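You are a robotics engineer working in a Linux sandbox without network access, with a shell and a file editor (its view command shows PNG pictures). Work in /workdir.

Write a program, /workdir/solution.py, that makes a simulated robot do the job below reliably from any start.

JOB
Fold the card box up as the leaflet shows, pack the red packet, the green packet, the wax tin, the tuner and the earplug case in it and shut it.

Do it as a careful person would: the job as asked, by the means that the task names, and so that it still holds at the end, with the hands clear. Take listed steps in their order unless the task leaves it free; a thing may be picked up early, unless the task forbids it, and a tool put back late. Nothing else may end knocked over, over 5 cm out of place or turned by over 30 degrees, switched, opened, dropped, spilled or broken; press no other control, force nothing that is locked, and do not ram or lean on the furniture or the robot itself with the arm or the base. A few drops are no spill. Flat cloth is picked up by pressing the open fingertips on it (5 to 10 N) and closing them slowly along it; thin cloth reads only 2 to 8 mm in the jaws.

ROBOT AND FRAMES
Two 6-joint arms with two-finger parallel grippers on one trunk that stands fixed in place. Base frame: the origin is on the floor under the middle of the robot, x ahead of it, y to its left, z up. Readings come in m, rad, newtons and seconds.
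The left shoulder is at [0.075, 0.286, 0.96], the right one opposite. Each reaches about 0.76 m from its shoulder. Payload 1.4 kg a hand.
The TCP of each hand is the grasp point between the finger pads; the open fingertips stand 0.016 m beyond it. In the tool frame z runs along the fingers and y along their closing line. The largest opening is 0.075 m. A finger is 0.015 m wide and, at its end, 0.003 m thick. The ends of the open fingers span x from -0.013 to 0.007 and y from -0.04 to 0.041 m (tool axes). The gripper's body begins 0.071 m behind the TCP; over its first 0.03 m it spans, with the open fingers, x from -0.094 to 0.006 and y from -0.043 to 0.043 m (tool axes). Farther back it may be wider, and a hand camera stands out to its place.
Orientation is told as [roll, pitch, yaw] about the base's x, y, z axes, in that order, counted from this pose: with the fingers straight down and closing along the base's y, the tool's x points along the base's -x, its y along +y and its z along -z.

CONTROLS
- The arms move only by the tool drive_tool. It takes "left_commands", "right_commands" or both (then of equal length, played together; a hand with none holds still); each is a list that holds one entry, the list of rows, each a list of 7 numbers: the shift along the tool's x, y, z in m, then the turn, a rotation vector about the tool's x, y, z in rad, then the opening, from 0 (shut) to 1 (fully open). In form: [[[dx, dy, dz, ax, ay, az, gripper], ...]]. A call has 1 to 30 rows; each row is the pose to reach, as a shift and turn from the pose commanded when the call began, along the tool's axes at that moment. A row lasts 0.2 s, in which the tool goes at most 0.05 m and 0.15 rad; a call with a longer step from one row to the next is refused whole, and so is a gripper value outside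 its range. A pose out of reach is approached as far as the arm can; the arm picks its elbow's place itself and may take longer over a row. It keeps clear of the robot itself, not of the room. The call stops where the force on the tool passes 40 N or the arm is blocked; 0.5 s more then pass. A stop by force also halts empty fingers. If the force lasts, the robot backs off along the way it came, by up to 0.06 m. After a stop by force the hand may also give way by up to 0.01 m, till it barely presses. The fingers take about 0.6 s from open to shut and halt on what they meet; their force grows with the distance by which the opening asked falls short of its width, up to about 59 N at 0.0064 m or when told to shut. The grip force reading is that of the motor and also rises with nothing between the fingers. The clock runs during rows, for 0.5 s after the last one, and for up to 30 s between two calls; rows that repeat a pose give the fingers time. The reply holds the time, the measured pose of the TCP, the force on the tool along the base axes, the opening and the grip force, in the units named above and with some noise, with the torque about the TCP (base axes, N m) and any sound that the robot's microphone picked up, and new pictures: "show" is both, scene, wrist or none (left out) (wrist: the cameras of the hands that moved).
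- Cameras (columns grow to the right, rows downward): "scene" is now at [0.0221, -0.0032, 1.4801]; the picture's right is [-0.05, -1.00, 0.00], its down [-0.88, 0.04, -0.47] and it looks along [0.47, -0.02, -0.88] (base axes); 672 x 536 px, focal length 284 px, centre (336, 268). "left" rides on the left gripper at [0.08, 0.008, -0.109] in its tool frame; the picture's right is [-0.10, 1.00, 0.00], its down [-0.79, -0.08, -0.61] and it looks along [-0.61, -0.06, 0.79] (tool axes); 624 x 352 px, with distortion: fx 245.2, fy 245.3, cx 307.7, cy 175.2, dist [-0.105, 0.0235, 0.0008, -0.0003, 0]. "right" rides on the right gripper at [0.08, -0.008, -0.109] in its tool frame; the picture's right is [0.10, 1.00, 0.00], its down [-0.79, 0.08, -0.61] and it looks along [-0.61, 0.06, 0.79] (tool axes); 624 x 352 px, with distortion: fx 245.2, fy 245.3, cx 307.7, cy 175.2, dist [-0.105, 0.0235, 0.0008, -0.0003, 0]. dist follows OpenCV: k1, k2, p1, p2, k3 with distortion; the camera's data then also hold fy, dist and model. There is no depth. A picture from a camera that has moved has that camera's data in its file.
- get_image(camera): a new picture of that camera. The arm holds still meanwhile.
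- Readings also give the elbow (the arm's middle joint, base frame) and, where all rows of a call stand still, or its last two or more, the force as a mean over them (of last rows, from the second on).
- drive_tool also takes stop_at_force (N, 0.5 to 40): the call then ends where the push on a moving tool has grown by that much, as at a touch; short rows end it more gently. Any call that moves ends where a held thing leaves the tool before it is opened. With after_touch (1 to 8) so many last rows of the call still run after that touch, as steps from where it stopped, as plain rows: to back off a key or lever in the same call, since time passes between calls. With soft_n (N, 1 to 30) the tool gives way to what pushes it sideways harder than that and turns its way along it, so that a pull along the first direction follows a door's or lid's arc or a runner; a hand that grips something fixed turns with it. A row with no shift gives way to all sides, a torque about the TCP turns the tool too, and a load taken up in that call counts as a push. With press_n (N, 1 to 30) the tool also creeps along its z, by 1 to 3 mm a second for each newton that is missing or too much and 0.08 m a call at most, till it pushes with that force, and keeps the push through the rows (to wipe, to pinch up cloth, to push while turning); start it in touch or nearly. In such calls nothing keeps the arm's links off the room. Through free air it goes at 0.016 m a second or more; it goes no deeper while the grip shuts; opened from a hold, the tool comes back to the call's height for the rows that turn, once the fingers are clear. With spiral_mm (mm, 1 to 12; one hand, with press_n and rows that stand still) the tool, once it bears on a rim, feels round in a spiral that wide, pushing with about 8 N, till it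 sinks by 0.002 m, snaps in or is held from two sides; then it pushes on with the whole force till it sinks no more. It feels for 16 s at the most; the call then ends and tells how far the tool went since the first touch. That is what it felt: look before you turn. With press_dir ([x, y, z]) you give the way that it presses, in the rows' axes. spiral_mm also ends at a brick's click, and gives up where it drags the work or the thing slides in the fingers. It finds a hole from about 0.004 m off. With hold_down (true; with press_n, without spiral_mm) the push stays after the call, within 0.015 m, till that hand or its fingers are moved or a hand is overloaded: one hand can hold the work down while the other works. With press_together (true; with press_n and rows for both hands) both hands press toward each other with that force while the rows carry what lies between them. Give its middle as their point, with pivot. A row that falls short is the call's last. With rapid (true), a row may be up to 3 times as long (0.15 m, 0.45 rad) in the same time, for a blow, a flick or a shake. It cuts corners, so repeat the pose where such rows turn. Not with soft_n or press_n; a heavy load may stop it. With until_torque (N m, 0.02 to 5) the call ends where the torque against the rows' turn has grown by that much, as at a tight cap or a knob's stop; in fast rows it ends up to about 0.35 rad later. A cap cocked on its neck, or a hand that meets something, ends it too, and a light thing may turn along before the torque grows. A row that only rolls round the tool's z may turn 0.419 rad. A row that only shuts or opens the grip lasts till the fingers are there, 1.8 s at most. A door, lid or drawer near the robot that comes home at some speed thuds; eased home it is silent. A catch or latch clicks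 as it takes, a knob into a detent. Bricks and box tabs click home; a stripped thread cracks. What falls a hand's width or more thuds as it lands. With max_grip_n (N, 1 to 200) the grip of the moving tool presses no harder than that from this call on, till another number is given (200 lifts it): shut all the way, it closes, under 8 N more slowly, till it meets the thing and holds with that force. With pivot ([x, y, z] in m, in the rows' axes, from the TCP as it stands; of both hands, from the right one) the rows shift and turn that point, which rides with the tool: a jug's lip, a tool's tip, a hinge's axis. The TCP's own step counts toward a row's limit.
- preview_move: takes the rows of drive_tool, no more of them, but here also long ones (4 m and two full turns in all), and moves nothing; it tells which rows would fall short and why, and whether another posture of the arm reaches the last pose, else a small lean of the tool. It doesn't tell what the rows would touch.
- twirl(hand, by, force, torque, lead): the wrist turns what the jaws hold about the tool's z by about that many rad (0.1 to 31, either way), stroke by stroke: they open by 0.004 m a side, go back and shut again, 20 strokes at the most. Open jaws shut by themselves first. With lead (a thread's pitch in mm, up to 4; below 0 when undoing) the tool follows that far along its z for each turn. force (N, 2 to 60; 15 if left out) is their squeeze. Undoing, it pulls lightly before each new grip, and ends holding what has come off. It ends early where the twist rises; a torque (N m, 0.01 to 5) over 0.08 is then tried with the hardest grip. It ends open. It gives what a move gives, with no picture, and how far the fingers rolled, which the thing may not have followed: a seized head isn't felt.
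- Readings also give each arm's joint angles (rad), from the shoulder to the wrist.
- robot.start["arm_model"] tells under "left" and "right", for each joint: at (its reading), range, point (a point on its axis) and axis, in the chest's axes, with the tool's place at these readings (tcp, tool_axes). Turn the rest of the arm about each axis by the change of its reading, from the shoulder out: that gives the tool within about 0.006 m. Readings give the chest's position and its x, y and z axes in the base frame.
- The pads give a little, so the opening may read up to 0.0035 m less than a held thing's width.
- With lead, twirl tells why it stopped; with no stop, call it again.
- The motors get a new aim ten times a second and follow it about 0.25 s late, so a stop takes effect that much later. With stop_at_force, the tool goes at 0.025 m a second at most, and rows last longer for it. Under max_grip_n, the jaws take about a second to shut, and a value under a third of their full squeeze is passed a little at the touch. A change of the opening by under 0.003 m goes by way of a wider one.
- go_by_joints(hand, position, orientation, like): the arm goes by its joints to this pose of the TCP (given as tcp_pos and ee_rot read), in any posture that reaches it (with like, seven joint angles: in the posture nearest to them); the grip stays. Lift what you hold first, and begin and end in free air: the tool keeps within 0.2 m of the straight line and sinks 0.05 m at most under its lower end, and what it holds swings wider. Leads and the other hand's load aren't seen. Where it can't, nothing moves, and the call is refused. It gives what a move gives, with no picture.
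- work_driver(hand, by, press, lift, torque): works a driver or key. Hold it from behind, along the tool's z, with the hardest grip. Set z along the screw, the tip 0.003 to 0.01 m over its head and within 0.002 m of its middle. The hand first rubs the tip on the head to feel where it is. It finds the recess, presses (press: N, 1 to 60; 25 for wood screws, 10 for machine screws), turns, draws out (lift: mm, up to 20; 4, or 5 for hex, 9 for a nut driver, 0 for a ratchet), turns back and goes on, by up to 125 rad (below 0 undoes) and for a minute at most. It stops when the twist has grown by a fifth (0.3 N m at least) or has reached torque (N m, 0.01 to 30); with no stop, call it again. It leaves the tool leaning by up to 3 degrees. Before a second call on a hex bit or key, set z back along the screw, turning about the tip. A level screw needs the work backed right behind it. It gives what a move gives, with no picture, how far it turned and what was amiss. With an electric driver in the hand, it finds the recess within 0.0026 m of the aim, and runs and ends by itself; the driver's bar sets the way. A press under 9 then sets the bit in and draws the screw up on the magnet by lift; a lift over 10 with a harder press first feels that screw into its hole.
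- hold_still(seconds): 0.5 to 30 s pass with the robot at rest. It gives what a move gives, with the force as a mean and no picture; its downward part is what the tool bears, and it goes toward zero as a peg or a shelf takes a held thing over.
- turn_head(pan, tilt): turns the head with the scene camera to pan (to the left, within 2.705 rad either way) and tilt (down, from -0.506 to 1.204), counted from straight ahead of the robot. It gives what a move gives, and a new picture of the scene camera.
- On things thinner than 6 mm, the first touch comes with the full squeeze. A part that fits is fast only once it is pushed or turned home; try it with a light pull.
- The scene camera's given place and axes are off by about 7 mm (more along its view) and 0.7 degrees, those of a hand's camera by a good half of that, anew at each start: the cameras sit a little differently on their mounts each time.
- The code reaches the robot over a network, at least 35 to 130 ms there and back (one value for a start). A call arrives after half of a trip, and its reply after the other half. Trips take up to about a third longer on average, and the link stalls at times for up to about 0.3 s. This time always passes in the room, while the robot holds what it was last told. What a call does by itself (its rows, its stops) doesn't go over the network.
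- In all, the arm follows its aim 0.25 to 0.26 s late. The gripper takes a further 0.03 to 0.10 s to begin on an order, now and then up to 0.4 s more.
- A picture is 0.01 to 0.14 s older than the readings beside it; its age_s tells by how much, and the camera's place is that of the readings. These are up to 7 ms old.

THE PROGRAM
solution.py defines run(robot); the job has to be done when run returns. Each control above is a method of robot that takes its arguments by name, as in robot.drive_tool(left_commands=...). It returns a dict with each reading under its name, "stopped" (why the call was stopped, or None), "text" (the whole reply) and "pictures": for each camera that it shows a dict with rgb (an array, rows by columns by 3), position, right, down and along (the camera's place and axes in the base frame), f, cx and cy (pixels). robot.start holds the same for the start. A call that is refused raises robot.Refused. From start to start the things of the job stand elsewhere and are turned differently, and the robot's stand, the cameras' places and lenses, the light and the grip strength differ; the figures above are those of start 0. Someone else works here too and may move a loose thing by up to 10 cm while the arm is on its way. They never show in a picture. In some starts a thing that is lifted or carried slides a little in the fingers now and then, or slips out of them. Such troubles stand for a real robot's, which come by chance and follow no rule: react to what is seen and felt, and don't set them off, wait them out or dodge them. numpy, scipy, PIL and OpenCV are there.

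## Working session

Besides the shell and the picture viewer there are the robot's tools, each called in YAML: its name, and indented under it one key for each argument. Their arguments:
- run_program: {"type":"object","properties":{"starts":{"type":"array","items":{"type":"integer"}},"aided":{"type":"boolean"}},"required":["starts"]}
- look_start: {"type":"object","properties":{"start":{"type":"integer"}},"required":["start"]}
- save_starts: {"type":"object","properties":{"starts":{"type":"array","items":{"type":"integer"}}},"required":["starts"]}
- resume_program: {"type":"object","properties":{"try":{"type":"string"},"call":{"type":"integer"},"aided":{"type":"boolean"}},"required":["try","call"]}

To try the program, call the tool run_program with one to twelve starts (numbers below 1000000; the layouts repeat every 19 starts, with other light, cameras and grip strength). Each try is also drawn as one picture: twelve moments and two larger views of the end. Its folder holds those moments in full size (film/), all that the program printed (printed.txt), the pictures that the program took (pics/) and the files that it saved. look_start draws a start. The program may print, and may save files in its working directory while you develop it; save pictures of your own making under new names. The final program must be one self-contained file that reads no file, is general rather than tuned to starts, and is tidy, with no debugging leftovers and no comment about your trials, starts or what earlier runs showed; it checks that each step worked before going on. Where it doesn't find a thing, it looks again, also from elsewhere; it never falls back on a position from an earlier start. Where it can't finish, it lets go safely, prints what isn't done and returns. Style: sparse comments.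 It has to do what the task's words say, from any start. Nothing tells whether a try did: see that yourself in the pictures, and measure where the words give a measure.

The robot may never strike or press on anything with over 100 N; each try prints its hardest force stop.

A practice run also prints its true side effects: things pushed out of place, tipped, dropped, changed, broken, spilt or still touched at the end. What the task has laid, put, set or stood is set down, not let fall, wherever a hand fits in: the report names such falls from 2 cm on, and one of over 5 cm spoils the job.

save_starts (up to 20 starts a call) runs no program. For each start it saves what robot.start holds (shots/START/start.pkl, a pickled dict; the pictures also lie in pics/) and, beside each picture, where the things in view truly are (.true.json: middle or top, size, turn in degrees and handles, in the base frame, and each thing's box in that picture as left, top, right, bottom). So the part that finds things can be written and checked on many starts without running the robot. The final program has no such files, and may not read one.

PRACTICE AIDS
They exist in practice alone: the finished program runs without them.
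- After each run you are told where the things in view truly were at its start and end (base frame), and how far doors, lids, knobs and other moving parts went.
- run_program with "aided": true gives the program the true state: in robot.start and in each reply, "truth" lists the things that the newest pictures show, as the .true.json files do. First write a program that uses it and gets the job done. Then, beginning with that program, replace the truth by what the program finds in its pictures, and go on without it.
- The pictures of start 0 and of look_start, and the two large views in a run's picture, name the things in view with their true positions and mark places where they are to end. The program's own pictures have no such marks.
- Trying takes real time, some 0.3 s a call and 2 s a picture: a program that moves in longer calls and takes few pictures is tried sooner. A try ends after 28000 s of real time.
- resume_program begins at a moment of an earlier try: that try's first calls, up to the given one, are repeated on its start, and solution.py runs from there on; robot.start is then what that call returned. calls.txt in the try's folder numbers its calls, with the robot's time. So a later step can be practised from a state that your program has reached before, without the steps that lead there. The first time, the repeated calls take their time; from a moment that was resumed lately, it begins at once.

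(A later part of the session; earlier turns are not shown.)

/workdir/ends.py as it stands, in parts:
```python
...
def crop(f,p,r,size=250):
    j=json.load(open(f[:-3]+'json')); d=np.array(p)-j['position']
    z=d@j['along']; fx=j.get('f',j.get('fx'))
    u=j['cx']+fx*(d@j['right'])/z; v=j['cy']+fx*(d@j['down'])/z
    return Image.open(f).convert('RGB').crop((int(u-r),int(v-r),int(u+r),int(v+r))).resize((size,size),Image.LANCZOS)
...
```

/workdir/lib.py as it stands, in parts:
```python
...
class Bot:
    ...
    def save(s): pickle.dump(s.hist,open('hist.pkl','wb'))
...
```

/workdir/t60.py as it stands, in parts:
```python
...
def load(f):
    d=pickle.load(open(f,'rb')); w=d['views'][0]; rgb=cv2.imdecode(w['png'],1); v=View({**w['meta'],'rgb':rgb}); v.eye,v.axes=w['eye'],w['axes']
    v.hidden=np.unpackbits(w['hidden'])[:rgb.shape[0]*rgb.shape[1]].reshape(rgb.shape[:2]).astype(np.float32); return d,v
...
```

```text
truly, at the start (base frame, m): card box middle [0.402, 0.137, 0.721], turned -92.0 degrees; red packet middle [0.425, -0.271, 0.734], turned 124.0 degrees; card box inside top [0.404, 0.137, 0.723], turned -92.0 degrees; green packet middle [0.376, -0.197, 0.734], turned 124.0 degrees; wax tin middle [0.485, -0.234, 0.734], turned 124.0 degrees; tuner middle [0.434, -0.159, 0.734], turned 124.0 degrees; earplug case middle [0.516, -0.158, 0.734], turned 124.0 degrees; goods tray middle [0.459, -0.196, 0.726], turned 124.0 degrees; card box right front ear middle [0.303, 0.025, 0.721], turned to -0.0 degrees (shut 90.0, open 0.0); card box inner wall middle [0.257, 0.14, 0.721], turned to 0.0 degrees (shut 90.0, open 0.0); card box wall top middle [0.282, 0.14, 0.721], turned to -0.0 degrees (shut 90.0, open 0.0); card box front wall middle [0.308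, 0.139, 0.721], turned to -0.0 degrees (shut 90.0, open 0.0); card box right side middle [0.399, 0.022, 0.721], turned to 0.0 degrees (shut 90.0, open 0.0); card box left front ear middle [0.309, 0.253, 0.721], turned to -0.0 degrees (shut 90.0, open 0.0); card box right back ear middle [0.493, 0.02, 0.721], turned to 0.0 degrees (shut 90.0, open 0.0); card box left side middle [0.405, 0.251, 0.721], turned to 0.0 degrees (shut 90.0, open 0.0)
truly, at the end (base frame, m): card box middle [0.33, 0.13, 0.721], turned -6.0 degrees; card box inside top [0.33, 0.131, 0.723], turned -6.0 degrees; goods tray middle [0.459, -0.196, 0.726], turned 124.0 degrees; card box back wall middle [0.338, 0.202, 0.744], turned to 87.3 degrees (shut 90.0, open 0.0); card box wall top middle [0.322, 0.062, 0.767], turned to 90.6 degrees (shut 90.0, open 0.0); card box front wall middle [0.322, 0.058, 0.744], turned to 89.3 degrees (shut 90.0, open 0.0); card box inner wall middle [0.323, 0.065, 0.744], turned to 88.5 degrees (shut 90.0, open 0.0); card box lid flap middle [0.323, 0.07, 0.745], turned to 85.5 degrees (shut 90.0, open 0.0); card box lid middle [0.331, 0.137, 0.765], turned to 94.1 degrees (shut 90.0, open 0.0); card box left lid wing middle [0.244, 0.144, 0.748], turned to 89.1 degrees (shut 90.0, open 0.0); card box left side middle [0.239, 0.14, 0.744], turned to 89.4 degrees (shut 90.0, open 0.0); card box right side middle [0.421, 0.12, 0.744], turned to 89.4 degrees (shut 90.0, open 0.0)
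truly, parts that move: card box right front ear turns from 90 (shut) to 0 (open) degrees: -0 at the start, -5.9 to 121.6 on the way, 89.6 at the end; card box inner wall turns from 90 (shut) to 0 (open) degrees: 0 at the start, 0 to 110.9 on the way, 88.5 at the end; card box wall top turns from 90 (shut) to 0 (open) degrees: -0 at the start, -0 to 113 on the way, 90.6 at the end; card box front wall turns from 90 (shut) to 0 (open) degrees: -0 at the start, -0.2 to 94.1 on the way, 89.3 at the end; card box right side turns from 90 (shut) to 0 (open) degrees: 0 at the start, 0 to 138.6 on the way, 89.4 at the end; card box left front ear turns from 90 (shut) to 0 (open) degrees: -0 at the start, -5.9 to 129.5 on the way, 89.6 at the end; card box right back ear turns from 90 (shut) to 0 (open) degrees: 0 at the start, -6.1 to 147.7 on the way, 89.4 at the end; card box left side turns from 90 (shut) to 0 (open) degrees: 0 at the start, 0 to 138.6 on the way, 89.4 at the end
folding the right front ear: stopped in row 9 (left hand): the force on the tool passed its limit at 40 N (the readings are from after the stop); the commanded pose is now the measured one
The box is folded, packed and shut.

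start 707: the program ran to its end; ended at 1466 s after 564 calls; force stops 0; side effects: none; picture: runs/132_start707/film.png
truly, at the start (base frame, m): card box middle [0.444, 0.169, 0.721], turned -102.0 degrees; red packet middle [0.593, -0.152, 0.734], turned -20.0 degrees; card box inside top [0.446, 0.169, 0.723], turned -102.0 degrees; green packet middle [0.677, -0.182, 0.734], turned -20.0 degrees; wax tin middle [0.568, -0.217, 0.734], turned -20.0 degrees; tuner middle [0.652, -0.247, 0.734], turned -20.0 degrees; earplug case middle [0.587, -0.296, 0.734], turned -20.0 degrees; card box right front ear middle [0.326, 0.077, 0.721], turned to -0.0 degrees (shut 90.0, open 0.0); card box front wall middle [0.352, 0.188, 0.721], turned to -0.0 degrees (shut 90.0, open 0.0); card box wall top middle [0.326, 0.193, 0.721], turned to -0.0 degrees (shut 90.0, open 0.0); card box right side middle [0.421, 0.057, 0.721], turned to 0.0 degrees (shut 90.0, open 0.0); card box inner wall middle [0.301, 0.198, 0.721], turned to 0.0 degrees (shut 90.0, open 0.0); card box right back ear middle [0.513, 0.038, 0.721], turned to 0.0 degrees (shut 90.0, open 0.0); card box left front ear middle [0.372, 0.3, 0.721], turned to -0.0 degrees (shut 90.0, open 0.0); card box back wall middle [0.536, 0.15, 0.721], turned to -0.0 degrees (shut 90.0, open 0.0); card box left side middle [0.467, 0.281, 0.721], turned to 0.0 degrees (shut 90.0, open 0.0)
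truly, at the end (base frame, m): card box middle [0.331, 0.124, 0.721], turned -6.0 degrees; card box inside top [0.331, 0.126, 0.723], turned -6.0 degrees; card box wall top middle [0.323, 0.056, 0.767], turned to 90.4 degrees (shut 90.0, open 0.0); card box front wall middle [0.323, 0.053, 0.744], turned to 89.3 degrees (shut 90.0, open 0.0); card box back wall middle [0.339, 0.196, 0.744], turned to 87.3 degrees (shut 90.0, open 0.0); card box inner wall middle [0.324, 0.06, 0.744], turned to 88.7 degrees (shut 90.0, open 0.0); card box lid flap middle [0.324, 0.064, 0.744], turned to 85.0 degrees (shut 90.0, open 0.0); card box left lid wing middle [0.245, 0.138, 0.747], turned to 89.3 degrees (shut 90.0, open 0.0); card box lid middle [0.332, 0.131, 0.764], turned to 94.6 degrees (shut 90.0, open 0.0); card box left side middle [0.24, 0.134, 0.744], turned to 89.5 degrees (shut 90.0, open 0.0); card box right side middle [0.422, 0.114, 0.744], turned to 89.5 degrees (shut 90.0, open 0.0); goods tray middle [0.605, -0.202, 0.726], turned -18.0 degrees
truly, parts that move: card box right front ear turns from 90 (shut) to 0 (open) degrees: -0 at the start, -5.2 to 122.6 on the way, 89.6 at the end; card box front wall turns from 90 (shut) to 0 (open) degrees: -0 at the start, -0.2 to 93.7 on the way, 89.3 at the end; card box wall top turns from 90 (shut) to 0 (open) degrees: -0 at the start, -0 to 110.5 on the way, 90.4 at the end; card box right side turns from 90 (shut) to 0 (open) degrees: 0 at the start, -0.1 to 138.2 on the way, 89.5 at the end; card box inner wall turns from 90 (shut) to 0 (open) degrees: 0 at the start, 0 to 111.2 on the way, 88.7 at the end; card box right back ear turns from 90 (shut) to 0 (open) degrees: 0 at the start, -5.4 to 151 on the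 way, 89.4 at the end; card box left front ear turns from 90 (shut) to 0 (open) degrees: -0 at the start, -5.8 to 124 on the way, 89.6 at the end; card box back wall turns from 90 (shut) to 0 (open) degrees: -0 at the start, -1.9 to 90.7 on the way, 87.3 at the end
The box is folded, packed and shut.

start 708: the program ran to its end; ended at 1552 s after 579 calls; force stops 0; side effects: none; picture: runs/132_start708/film.png
truly, at the start (base frame, m): card box middle [0.406, 0.172, 0.721], turned -83.0 degrees; red packet middle [0.496, -0.045, 0.734], turned -81.0 degrees; card box inside top [0.408, 0.172, 0.723], turned -83.0 degrees; green packet middle [0.511, -0.133, 0.734], turned -81.0 degrees; wax tin middle [0.427, -0.055, 0.734], turned -81.0 degrees; tuner middle [0.441, -0.144, 0.734], turned -81.0 degrees; earplug case middle [0.367, -0.11, 0.734], turned -81.0 degrees; card box front wall middle [0.312, 0.161, 0.721], turned to -0.0 degrees (shut 90.0, open 0.0); card box wall top middle [0.287, 0.158, 0.721], turned to -0.0 degrees (shut 90.0, open 0.0); card box right front ear middle [0.324, 0.048, 0.721], turned to -0.0 degrees (shut 90.0, open 0.0); card box inner wall middle [0.261, 0.155, 0.721], turned to 0.0 degrees (shut 90.0, open 0.0); goods tray middle [0.434, -0.099, 0.726], turned -81.0 degrees; card box right side middle [0.42, 0.059, 0.721], turned to 0.0 degrees (shut 90.0, open 0.0); card box left front ear middle [0.296, 0.274, 0.721], turned to -0.0 degrees (shut 90.0, open 0.0); card box left side middle [0.392, 0.286, 0.721], turned to 0.0 degrees (shut 90.0, open 0.0); card box back wall middle [0.5, 0.183, 0.721], turned to -0.0 degrees (shut 90.0, open 0.0)
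truly, at the end (base frame, m): card box middle [0.342, 0.122, 0.721], turned -6.0 degrees; card box inside top [0.343, 0.124, 0.723], turned -6.0 degrees; goods tray middle [0.434, -0.099, 0.726], turned -81.0 degrees; card box wall top middle [0.335, 0.054, 0.766], turned to 90.9 degrees (shut 90.0, open 0.0); card box back wall middle [0.35, 0.195, 0.744], turned to 87.4 degrees (shut 90.0, open 0.0); card box front wall middle [0.335, 0.051, 0.744], turned to 89.4 degrees (shut 90.0, open 0.0); card box inner wall middle [0.335, 0.058, 0.744], turned to 88.2 degrees (shut 90.0, open 0.0); card box lid flap middle [0.336, 0.062, 0.744], turned to 85.1 degrees (shut 90.0, open 0.0); card box lid middle [0.343, 0.129, 0.764], turned to 94.5 degrees (shut 90.0, open 0.0); card box left lid wing middle [0.256, 0.137, 0.747], turned to 88.5 degrees (shut 90.0, open 0.0); card box left side middle [0.251, 0.132, 0.744], turned to 89.6 degrees (shut 90.0, open 0.0); card box right side middle [0.434, 0.112, 0.744], turned to 89.6 degrees (shut 90.0, open 0.0)
truly, parts that move: card box front wall turns from 90 (shut) to 0 (open) degrees: -0 at the start, -0.2 to 94 on the way, 89.4 at the end; card box wall top turns from 90 (shut) to 0 (open) degrees: -0 at the start, -0 to 109.7 on the way, 90.9 at the end; card box right front ear turns from 90 (shut) to 0 (open) degrees: -0 at the start, -6 to 120.7 on the way, 89.6 at the end; card box inner wall turns from 90 (shut) to 0 (open) degrees: 0 at the start, 0 to 109.6 on the way, 88.2 at the end; card box right side turns from 90 (shut) to 0 (open) degrees: 0 at the start, 0 to 138.7 on the way, 89.6 at the end; card box left front ear turns from 90 (shut) to 0 (open) degrees: -0 at the start, -5.7 to 129.4 on the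 way, 89.6 at the end; card box left side turns from 90 (shut) to 0 (open) degrees: 0 at the start, 0 to 138.5 on the way, 89.6 at the end; card box back wall turns from 90 (shut) to 0 (open) degrees: -0 at the start, -1.5 to 90.8 on the way, 87.4 at the end
packing the green packet: it is not to be seen
The box is folded, packed and shut.

start 709: the program ran to its end; ended at 1426 s after 575 calls; force stops 0; side effects: none; picture: runs/132_start709/film.png
truly, at the start (base frame, m): card box middle [0.347, 0.179, 0.721], turned -74.0 degrees; red packet middle [0.553, -0.138, 0.734], turned -120.0 degrees; card box inside top [0.349, 0.179, 0.723], turned -74.0 degrees; green packet middle [0.509, -0.216, 0.734], turned -120.0 degrees; wax tin middle [0.494, -0.102, 0.734], turned -120.0 degrees; tuner middle [0.449, -0.18, 0.734], turned -120.0 degrees; earplug case middle [0.412, -0.108, 0.734], turned -120.0 degrees; card box back wall middle [0.438, 0.205, 0.721], turned to -0.0 degrees (shut 90.0, open 0.0); card box right side middle [0.379, 0.069, 0.721], turned to 0.0 degrees (shut 90.0, open 0.0); card box front wall middle [0.257, 0.152, 0.721], turned to -0.0 degrees (shut 90.0, open 0.0); card box left side middle [0.316, 0.288, 0.721], turned to 0.0 degrees (shut 90.0, open 0.0); card box right back ear middle [0.469, 0.095, 0.721], turned to 0.0 degrees (shut 90.0, open 0.0); card box wall top middle [0.232, 0.145, 0.721], turned to -0.0 degrees (shut 90.0, open 0.0); card box right front ear middle [0.286, 0.042, 0.721], turned to -0.0 degrees (shut 90.0, open 0.0); card box left back ear middle [0.406, 0.314, 0.721], turned to 0.0 degrees (shut 90.0, open 0.0); card box inner wall middle [0.207, 0.138, 0.721], turned to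 0.0 degrees (shut 90.0, open 0.0)
truly, at the end (base frame, m): card box middle [0.347, 0.126, 0.721], turned -7.0 degrees; card box inside top [0.347, 0.127, 0.723], turned -7.0 degrees; card box wall top middle [0.338, 0.058, 0.767], turned to 89.9 degrees (shut 90.0, open 0.0); goods tray middle [0.471, -0.141, 0.726], turned -120.0 degrees; card box front wall middle [0.338, 0.054, 0.744], turned to 89.3 degrees (shut 90.0, open 0.0); card box back wall middle [0.356, 0.198, 0.744], turned to 87.4 degrees (shut 90.0, open 0.0); card box inner wall middle [0.339, 0.061, 0.744], turned to 89.2 degrees (shut 90.0, open 0.0); card box lid flap middle [0.34, 0.066, 0.744], turned to 85.1 degrees (shut 90.0, open 0.0); card box left lid wing middle [0.261, 0.141, 0.747], turned to 88.8 degrees (shut 90.0, open 0.0); card box lid middle [0.348, 0.133, 0.764], turned to 94.6 degrees (shut 90.0, open 0.0); card box left side middle [0.256, 0.137, 0.744], turned to 89.7 degrees (shut 90.0, open 0.0); card box right side middle [0.438, 0.114, 0.744], turned to 89.7 degrees (shut 90.0, open 0.0)
truly, parts that move: card box back wall turns from 90 (shut) to 0 (open) degrees: -0 at the start, -1.7 to 90.6 on the way, 87.4 at the end; card box right side turns from 90 (shut) to 0 (open) degrees: 0 at the start, -0.1 to 138.2 on the way, 89.7 at the end; card box front wall turns from 90 (shut) to 0 (open) degrees: -0 at the start, -0.3 to 94.2 on the way, 89.3 at the end; card box left side turns from 90 (shut) to 0 (open) degrees: 0 at the start, -0.1 to 138.3 on the way, 89.7 at the end; card box right back ear turns from 90 (shut) to 0 (open) degrees: 0 at the start, -5.4 to 144.9 on the way, 89.4 at the end; card box wall top turns from 90 (shut) to 0 (open) degrees: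 -0 at the start, -0 to 110.7 on the way, 89.9 at the end; card box right front ear turns from 90 (shut) to 0 (open) degrees: -0 at the start, -5.2 to 120.1 on the way, 89.6 at the end; card box left back ear turns from 90 (shut) to 0 (open) degrees: 0 at the start, -5.7 to 162.1 on the way, 90.3 at the end
The box is folded, packed and shut.

start 710: the program ran to its end; ended at 1488 s after 590 calls; force stops 0; side effects: none; picture: runs/132_start710/film.png
truly, at the start (base frame, m): card box middle [0.386, 0.158, 0.721], turned -97.0 degrees; red packet middle [0.536, -0.289, 0.734], turned -156.0 degrees; card box inside top [0.388, 0.158, 0.723], turned -97.0 degrees; green packet middle [0.455, -0.325, 0.734], turned -156.0 degrees; wax tin middle [0.509, -0.224, 0.734], turned -156.0 degrees; tuner middle [0.427, -0.261, 0.734], turned -156.0 degrees; earplug case middle [0.441, -0.18, 0.734], turned -156.0 degrees; card box right front ear middle [0.277, 0.056, 0.721], turned to -0.0 degrees (shut 90.0, open 0.0); card box right side middle [0.373, 0.045, 0.721], turned to 0.0 degrees (shut 90.0, open 0.0); card box front wall middle [0.292, 0.169, 0.721], turned to -0.0 degrees (shut 90.0, open 0.0); card box wall top middle [0.267, 0.172, 0.721], turned to -0.0 degrees (shut 90.0, open 0.0); card box inner wall middle [0.241, 0.175, 0.721], turned to 0.0 degrees (shut 90.0, open 0.0); card box right back ear middle [0.466, 0.034, 0.721], turned to 0.0 degrees (shut 90.0, open 0.0); card box left front ear middle [0.303, 0.283, 0.721], turned to -0.0 degrees (shut 90.0, open 0.0); card box back wall middle [0.48, 0.147, 0.721], turned to -0.0 degrees (shut 90.0, open 0.0); card box left side middle [0.399, 0.272, 0.721], turned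 to 0.0 degrees (shut 90.0, open 0.0)
truly, at the end (base frame, m): card box inside top [0.336, 0.123, 0.723], turned -7.0 degrees; card box wall top middle [0.327, 0.054, 0.767], turned to 90.4 degrees (shut 90.0, open 0.0); card box front wall middle [0.327, 0.05, 0.744], turned to 89.3 degrees (shut 90.0, open 0.0); card box inner wall middle [0.328, 0.057, 0.744], turned to 88.7 degrees (shut 90.0, open 0.0); card box back wall middle [0.345, 0.194, 0.744], turned to 87.3 degrees (shut 90.0, open 0.0); card box lid flap middle [0.328, 0.062, 0.744], turned to 85.2 degrees (shut 90.0, open 0.0); goods tray middle [0.468, -0.243, 0.726], turned -156.0 degrees; card box left lid wing middle [0.25, 0.138, 0.748], turned to 88.4 degrees (shut 90.0, open 0.0); card box lid middle [0.337, 0.129, 0.765], turned to 94.4 degrees (shut 90.0, open 0.0); card box left side middle [0.245, 0.133, 0.744], turned to 89.6 degrees (shut 90.0, open 0.0); card box right side middle [0.427, 0.11, 0.744], turned to 89.6 degrees (shut 90.0, open 0.0)
truly, parts that move: card box right front ear turns from 90 (shut) to 0 (open) degrees: -0 at the start, -6.5 to 124.5 on the way, 89.6 at the end; card box right side turns from 90 (shut) to 0 (open) degrees: 0 at the start, 0 to 139 on the way, 89.6 at the end; card box front wall turns from 90 (shut) to 0 (open) degrees: -0 at the start, -0.2 to 93.7 on the way, 89.3 at the end; card box wall top turns from 90 (shut) to 0 (open) degrees: -0 at the start, -0 to 116.4 on the way, 90.4 at the end; card box inner wall turns from 90 (shut) to 0 (open) degrees: 0 at the start, 0 to 108.8 on the way, 88.7 at the end; card box right back ear turns from 90 (shut) to 0 (open) degrees: 0 at the start, -6.7 to 141.8 on the way, 89.4 at the end;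 card box left front ear turns from 90 (shut) to 0 (open) degrees: -0 at the start, -5.5 to 130.1 on the way, 89.6 at the end; card box back wall turns from 90 (shut) to 0 (open) degrees: -0 at the start, -1.1 to 90.6 on the way, 87.3 at the end
The box is folded, packed and shut.

start 711: the program ran to its end; ended at 1490 s after 557 calls; force stops 0; side effects: none; picture: runs/132_start711/film.png
truly, at the start (base frame, m): card box middle [0.394, 0.086, 0.721], turned -12.0 degrees; red packet middle [0.486, -0.279, 0.734], turned -125.0 degrees; card box inside top [0.395, 0.088, 0.723], turned -12.0 degrees; green packet middle [0.435, -0.352, 0.734], turned -125.0 degrees; wax tin middle [0.43, -0.237, 0.734], turned -125.0 degrees; tuner middle [0.378, -0.311, 0.734], turned -125.0 degrees; earplug case middle [0.348, -0.235, 0.734], turned -125.0 degrees; card box left front ear middle [0.262, 0.016, 0.721], turned to -0.0 degrees (shut 90.0, open 0.0); card box left side middle [0.283, 0.11, 0.721], turned to 0.0 degrees (shut 90.0, open 0.0); card box front wall middle [0.374, -0.006, 0.721], turned to -0.0 degrees (shut 90.0, open 0.0); card box wall top middle [0.369, -0.032, 0.721], turned to -0.0 degrees (shut 90.0, open 0.0); card box inner wall middle [0.363, -0.056, 0.721], turned to 0.0 degrees (shut 90.0, open 0.0); goods tray middle [0.404, -0.274, 0.726], turned -125.0 degrees; card box left back ear middle [0.303, 0.202, 0.721], turned to 0.0 degrees (shut 90.0, open 0.0); card box back wall middle [0.415, 0.178, 0.721], turned to -0.0 degrees (shut 90.0, open 0.0); card box right front ear middle [0.485, -0.033, 0.721], turned to -0.0 degrees (shut 90.0, open 0.0)
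truly, at the end (base frame, m): card box inside top [0.345, 0.126, 0.723], turned -7.0 degrees; goods tray middle [0.404, -0.274, 0.726], turned -125.0 degrees; card box wall top middle [0.336, 0.056, 0.766], turned to 91.1 degrees (shut 90.0, open 0.0); card box back wall middle [0.354, 0.196, 0.744], turned to 87.3 degrees (shut 90.0, open 0.0); card box front wall middle [0.336, 0.053, 0.744], turned to 89.4 degrees (shut 90.0, open 0.0); card box inner wall middle [0.337, 0.06, 0.744], turned to 88.0 degrees (shut 90.0, open 0.0); card box lid flap middle [0.338, 0.064, 0.743], turned to 84.8 degrees (shut 90.0, open 0.0); card box left lid wing middle [0.259, 0.14, 0.747], turned to 89.2 degrees (shut 90.0, open 0.0); card box lid middle [0.346, 0.131, 0.764], turned to 94.8 degrees (shut 90.0, open 0.0); card box left side middle [0.254, 0.136, 0.744], turned to 89.6 degrees (shut 90.0, open 0.0); card box right side middle [0.436, 0.112, 0.744], turned to 89.6 degrees (shut 90.0, open 0.0); orange t-shirt middle [0.648, 0.522, 0.755], its own corners (two of the hem, then the upper outer ends) [[0.653, 0.603, 0.722], [0.671, 0.527, 0.721], [0.55, 0.506, 0.721], [0.721, 0.583, 0.723]], the middle of its top edge [0.595, 0.43, 0.722], 17% lying open
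truly, parts that move: card box left front ear turns from 90 (shut) to 0 (open) degrees: -0 at the start, -5.5 to 129.3 on the way, 89.6 at the end; card box left side turns from 90 (shut) to 0 (open) degrees: 0 at the start, 0 to 138.4 on the way, 89.6 at the end; card box front wall turns from 90 (shut) to 0 (open) degrees: -0 at the start, -0.2 to 93.4 on the way, 89.4 at the end; card box wall top turns from 90 (shut) to 0 (open) degrees: -0 at the start, -0.1 to 118 on the way, 91.1 at the end; card box inner wall turns from 90 (shut) to 0 (open) degrees: 0 at the start, 0 to 110.6 on the way, 88 at the end; card box left back ear turns from 90 (shut) to 0 (open) degrees: 0 at the start, -5.7 to 162 on the way, 89.6 at the end; card box back wall turns from 90 (shut) to 0 (open) degrees: -0 at the start, -1.7 to 90.6 on the way, 87.3 at the end; card box right front ear turns from 90 (shut) to 0 (open) degrees: -0 at the start, -5.1 to 124.9 on the way, 89.6 at the end
The box is folded, packed and shut.

start 712: the program ran to its end; ended at 1460 s after 573 calls; force stops 0; side effects: none; picture: runs/132_start712/film.png
truly, at the start (base frame, m): card box middle [0.437, 0.201, 0.721], turned -30.0 degrees; red packet middle [0.368, -0.073, 0.734], turned 24.0 degrees; card box inside top [0.438, 0.202, 0.723], turned -30.0 degrees; green packet middle [0.449, -0.036, 0.734], turned 24.0 degrees; wax tin middle [0.395, -0.138, 0.734], turned 24.0 degrees; tuner middle [0.477, -0.101, 0.734], turned 24.0 degrees; earplug case middle [0.464, -0.181, 0.734], turned 24.0 degrees; card box front wall middle [0.39, 0.119, 0.721], turned to -0.0 degrees (shut 90.0, open 0.0); card box left front ear middle [0.29, 0.174, 0.721], turned to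 -0.0 degrees (shut 90.0, open 0.0); card box wall top middle [0.377, 0.097, 0.721], turned to -0.0 degrees (shut 90.0, open 0.0); card box left side middle [0.338, 0.258, 0.721], turned to 0.0 degrees (shut 90.0, open 0.0); card box inner wall middle [0.364, 0.075, 0.721], turned to 0.0 degrees (shut 90.0, open 0.0); card box left back ear middle [0.386, 0.339, 0.721], turned to 0.0 degrees (shut 90.0, open 0.0); card box back wall middle [0.484, 0.282, 0.721], turned to -0.0 degrees (shut 90.0, open 0.0); card box right front ear middle [0.487, 0.06, 0.721], turned to -0.0 degrees (shut 90.0, open 0.0); card box right side middle [0.536, 0.144, 0.721], turned to 0.0 degrees (shut 90.0, open 0.0)
truly, at the end (base frame, m): card box inside top [0.341, 0.129, 0.723], turned -5.0 degrees; goods tray middle [0.436, -0.119, 0.726], turned 24.0 degrees; card box wall top middle [0.334, 0.059, 0.766], turned to 91.5 degrees (shut 90.0, open 0.0); card box back wall middle [0.347, 0.2, 0.744], turned to 87.3 degrees (shut 90.0, open 0.0); card box front wall middle [0.334, 0.056, 0.744], turned to 89.4 degrees (shut 90.0, open 0.0); card box inner wall middle [0.335, 0.063, 0.744], turned to 87.6 degrees (shut 90.0, open 0.0); card box lid flap middle [0.335, 0.067, 0.744], turned to 84.9 degrees (shut 90.0, open 0.0); card box lid middle [0.341, 0.134, 0.764], turned to 94.7 degrees (shut 90.0, open 0.0); card box left lid wing middle [0.254, 0.14, 0.747], turned to 89.5 degrees (shut 90.0, open 0.0); card box left side middle [0.249, 0.136, 0.744], turned to 89.6 degrees (shut 90.0, open 0.0); card box right side middle [0.432, 0.119, 0.744], turned to 89.6 degrees (shut 90.0, open 0.0)
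truly, parts that move: card box front wall turns from 90 (shut) to 0 (open) degrees: -0 at the start, -0.2 to 93 on the way, 89.4 at the end; card box left front ear turns from 90 (shut) to 0 (open) degrees: -0 at the start, -5.5 to 132 on the way, 89.6 at the end; card box wall top turns from 90 (shut) to 0 (open) degrees: -0 at the start, -0 to 119.1 on the way, 91.5 at the end; card box left side turns from 90 (shut) to 0 (open) degrees: 0 at the start, -0.1 to 138.3 on the way, 89.6 at the end; card box inner wall turns from 90 (shut) to 0 (open) degrees: 0 at the start, 0 to 110 on the way, 87.6 at the end; card box left back ear turns from 90 (shut) to 0 (open) degrees: 0 at the start, -5.7 to 160.8 on the way, 89.4 at the end; card box back wall turns from 90 (shut) to 0 (open) degrees: -0 at the start, -1.8 to 90.6 on the way, 87.3 at the end; card box right front ear turns from 90 (shut) to 0 (open) degrees: -0 at the start, -5.1 to 133.2 on the way, 89.6 at the end
The box is folded, packed and shut.

start 713: the program ran to its end; ended at 1575 s after 612 calls; force stops 0; side effects: none; picture: runs/132_start713/film.png
truly, at the start (base frame, m): card box middle [0.501, 0.121, 0.721], turned 4.0 degrees; red packet middle [0.498, -0.215, 0.734], turned 45.0 degrees; card box inside top [0.501, 0.122, 0.723], turned 4.0 degrees; green packet middle [0.561, -0.152, 0.734], turned 45.0 degrees; wax tin middle [0.546, -0.266, 0.734], turned 45.0 degrees; tuner middle [0.61, -0.202, 0.734], turned 45.0 degrees; earplug case middle [0.626, -0.282, 0.734], turned 45.0 degrees; card box left side middle [0.387, 0.113, 0.721], turned to 0.0 degrees (shut 90.0, open 0.0); card box left front ear middle [0.394, 0.016, 0.721], turned to -0.0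 degrees (shut 90.0, open 0.0); card box left back ear middle [0.381, 0.206, 0.721], turned to 0.0 degrees (shut 90.0, open 0.0); goods tray middle [0.578, -0.234, 0.726], turned 45.0 degrees; card box inner wall middle [0.511, -0.025, 0.721], turned to 0.0 degrees (shut 90.0, open 0.0); card box wall top middle [0.509, 0.001, 0.721], turned to -0.0 degrees (shut 90.0, open 0.0); card box front wall middle [0.507, 0.027, 0.721], turned to -0.0 degrees (shut 90.0, open 0.0); card box left lid wing middle [0.385, 0.299, 0.721], turned to 0.0 degrees (shut 90.0, open 0.0); card box back wall middle [0.495, 0.215, 0.721], turned to -0.0 degrees (shut 90.0, open 0.0)
truly, at the end (base frame, m): card box middle [0.335, 0.121, 0.721], turned -7.0 degrees; card box inside top [0.336, 0.122, 0.723], turned -7.0 degrees; card box wall top middle [0.327, 0.053, 0.767], turned to 90.2 degrees (shut 90.0, open 0.0); card box front wall middle [0.326, 0.049, 0.744], turned to 89.3 degrees (shut 90.0, open 0.0); card box inner wall middle [0.327, 0.056, 0.744], turned to 88.9 degrees (shut 90.0, open 0.0); card box lid flap middle [0.328, 0.061, 0.743], turned to 84.6 degrees (shut 90.0, open 0.0); card box back wall middle [0.344, 0.193, 0.744], turned to 87.4 degrees (shut 90.0, open 0.0); card box lid middle [0.336, 0.128, 0.764], turned to 95.0 degrees (shut 90.0, open 0.0); card box left lid wing middle [0.249, 0.137, 0.747], turned to 89.1 degrees (shut 90.0, open 0.0); card box left side middle [0.244, 0.132, 0.744], turned to 89.6 degrees (shut 90.0, open 0.0); card box right side middle [0.426, 0.109, 0.744], turned to 89.6 degrees (shut 90.0, open 0.0); goods tray middle [0.578, -0.234, 0.726], turned 45.0 degrees
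truly, parts that move: card box left side turns from 90 (shut) to 0 (open) degrees: 0 at the start, 0 to 138.2 on the way, 89.6 at the end; card box left front ear turns from 90 (shut) to 0 (open) degrees: -0 at the start, -5.3 to 126.1 on the way, 89.6 at the end; card box left back ear turns from 90 (shut) to 0 (open) degrees: 0 at the start, -5.5 to 164.5 on the way, 89.7 at the end; card box inner wall turns from 90 (shut) to 0 (open) degrees: 0 at the start, 0 to 110.5 on the way, 88.9 at the end; card box wall top turns from 90 (shut) to 0 (open) degrees: -0 at the start, -0 to 108.9 on the way, 90.2 at the end; card box front wall turns from 90 (shut) to 0 (open) degrees: -0 at the start, -0.2 to 93.3 on the way, 89.3 at the end; card box left lid wing turns from 90 (shut) to 0 (open) degrees: 0 at the start, 0 to 150.5 on the way, 89.1 at the end; card box back wall turns from 90 (shut) to 0 (open) degrees: -0 at the start, -1.6 to 90.7 on the way, 87.4 at the end
The box is folded, packed and shut.

start 714: the program ran to its end; ended at 1628 s after 632 calls; force stops 0; side effects: none; picture: runs/132_start714/film.png
truly, at the start (base frame, m): card box middle [0.365, 0.049, 0.721], turned -61.0 degrees; red packet middle [0.338, -0.286, 0.734], turned 88.0 degrees; card box inside top [0.367, 0.05, 0.723], turned -61.0 degrees; green packet middle [0.342, -0.197, 0.734], turned 88.0 degrees; wax tin middle [0.408, -0.291, 0.734], turned 88.0 degrees; tuner middle [0.412, -0.201, 0.734], turned 88.0 degrees; earplug case middle [0.478, -0.249, 0.734], turned 88.0 degrees; card box front wall middle [0.283, 0.003, 0.721], turned to -0.0 degrees (shut 90.0, open 0.0); card box wall top middle [0.26, -0.01, 0.721], turned to -0.0 degrees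 (shut 90.0, open 0.0); card box inner wall middle [0.238, -0.022, 0.721], turned to 0.0 degrees (shut 90.0, open 0.0); card box left front ear middle [0.225, 0.101, 0.721], turned to -0.0 degrees (shut 90.0, open 0.0); card box left side middle [0.309, 0.149, 0.721], turned to 0.0 degrees (shut 90.0, open 0.0); card box right front ear middle [0.336, -0.098, 0.721], turned to -0.0 degrees (shut 90.0, open 0.0); goods tray middle [0.41, -0.246, 0.726], turned 88.0 degrees; card box right side middle [0.421, -0.05, 0.721], turned to 0.0 degrees (shut 90.0, open 0.0); card box back wall middle [0.447, 0.095, 0.721], turned to -0.0 degrees (shut 90.0, open 0.0)
truly, at the end (base frame, m): card box inside top [0.324, 0.122, 0.723], turned -8.0 degrees; card box wall top middle [0.314, 0.052, 0.767], turned to 90.2 degrees (shut 90.0, open 0.0); goods tray middle [0.41, -0.246, 0.726], turned 87.0 degrees; card box front wall middle [0.314, 0.049, 0.744], turned to 89.3 degrees (shut 90.0, open 0.0); card box inner wall middle [0.315, 0.056, 0.744], turned to 88.9 degrees (shut 90.0, open 0.0); card box lid flap middle [0.315, 0.06, 0.744], turned to 84.9 degrees (shut 90.0, open 0.0); card box back wall middle [0.333, 0.192, 0.744], turned to 87.3 degrees (shut 90.0, open 0.0); card box lid middle [0.324, 0.127, 0.764], turned to 94.7 degrees (shut 90.0, open 0.0); card box left side middle [0.232, 0.132, 0.744], turned to 89.6 degrees (shut 90.0, open 0.0); card box left lid wing middle [0.237, 0.136, 0.747], turned to 89.2 degrees (shut 90.0, open 0.0); card box right side middle [0.414, 0.108, 0.744], turned to 89.6 degrees (shut 90.0, open 0.0); orange t-shirt middle [0.648, 0.522, 0.755], its own corners (two of the hem, then the upper outer ends) [[0.653, 0.602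, 0.722], [0.671, 0.527, 0.721], [0.55, 0.506, 0.721], [0.721, 0.582, 0.723]], the middle of its top edge [0.596, 0.43, 0.722], 17% lying open
truly, parts that move: card box front wall turns from 90 (shut) to 0 (open) degrees: -0 at the start, -0.2 to 93.3 on the way, 89.3 at the end; card box wall top turns from 90 (shut) to 0 (open) degrees: -0 at the start, -0 to 111.7 on the way, 90.2 at the end; card box inner wall turns from 90 (shut) to 0 (open) degrees: 0 at the start, -1.3 to 109.7 on the way, 88.9 at the end; card box left front ear turns from 90 (shut) to 0 (open) degrees: -0 at the start, -6 to 128.3 on the way, 89.6 at the end; card box left side turns from 90 (shut) to 0 (open) degrees: 0 at the start, 0 to 138.7 on the way, 89.6 at the end; card box right front ear turns from 90 (shut) to 0 (open) degrees: -0 at the start, -5.7 to 123.4 on the way, 89.6 at the end; card box right side turns from 90 (shut) to 0 (open) degrees: 0 at the start, 0 to 138.5 on the way, 89.6 at the end; card box back wall turns from 90 (shut) to 0 (open) degrees: -0 at the start, -1.5 to 90.7 on the way, 87.3 at the end
folding the left wing: the card is not between the fingers
packing the earplug case: it is not to be seen
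The box is folded, packed and shut.
```

```bash
cd /workdir; python ends.py 132; cat ends.py; python - <<'E'
from PIL import Image, ImageDraw
import glob,json,numpy as np
d='runs/132_start707/pics/'
calls=[l.split() for l in open('runs/132_start707/calls.txt')]
ge=[int(c[0]) for c in calls if c[3] in('get_image','turn_head')]
pics=sorted(glob.glob(d+'*.png'))[3:]
m=dict(zip(pics[::-1],ge[::-1]))
fs=sorted(glob.glob(d+'*_scene.png'))
W=Image.new('RGB',(1500,150*((len(fs)+9)//10)))
for i,f in enumerate(fs):
    j=json.load(open(f[:-4]+'.json'))
    v=np.array([.61,-.232,.726])-j['position']; z=v@j['along']; u=j['cx']+j['f']*(v@j['right'])/z; w=j['cy']+j['f']*(v@j['down'])/z
    s=Image.open(f).crop((int(u-60),int(w-55),int(u+50),int(w+55))).resize((150,150),Image.LANCZOS)
    D=ImageDraw.Draw(s); D.text((2,2),str(m.get(f,0)),fill=(255,255,0)); D.ellipse((80,73,84,77),fill=(255,0,255))
    W.paste(s,(i%10*150,i//10*150))
W.save('view/m.png')
E
```

```text
import sys,glob,json,numpy as np
from PIL import Image,ImageDraw
runs=sorted(glob.glob(f'runs/{sys.argv[1]}_start*'))
def crop(f,p,r,size=250):
    j=json.load(open(f[:-3]+'json')); d=np.array(p)-j['position']
    z=d@j['along']; fx=j.get('f',j.get('fx'))
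    u=j['cx']+fx*(d@j['right'])/z; v=j['cy']+fx*(d@j['down'])/z
    return Image.open(f).convert('RGB').crop((int(u-r),int(v-r),int(u+r),int(v+r))).resize((size,size),Image.LANCZOS)
m=Image.new('RGB',(1500,250*((len(runs)+1)//2)))
for i,d in enumerate(runs):
    key=lambda f:int(f.split('/')[-1].split('_')[0])
    sc=sorted(glob.glob(d+'/pics/*_scene.png'),key=key); rt=sorted(glob.glob(d+'/pics/*_right.png'),key=key)
    p=(.325,.13,.745)
    for k,im in enumerate((crop(sc[-2],p,50),crop(sc[-1],p,50),crop(rt[-1],p,85).rotate(180))):
        ImageDraw.Draw(im).text((3,3),d.split('start')[-1],fill=(255,255,0))
        m.paste(im,((i%2)*750+k*250,(i//2)*250))
m.save('view/ends.png')
```

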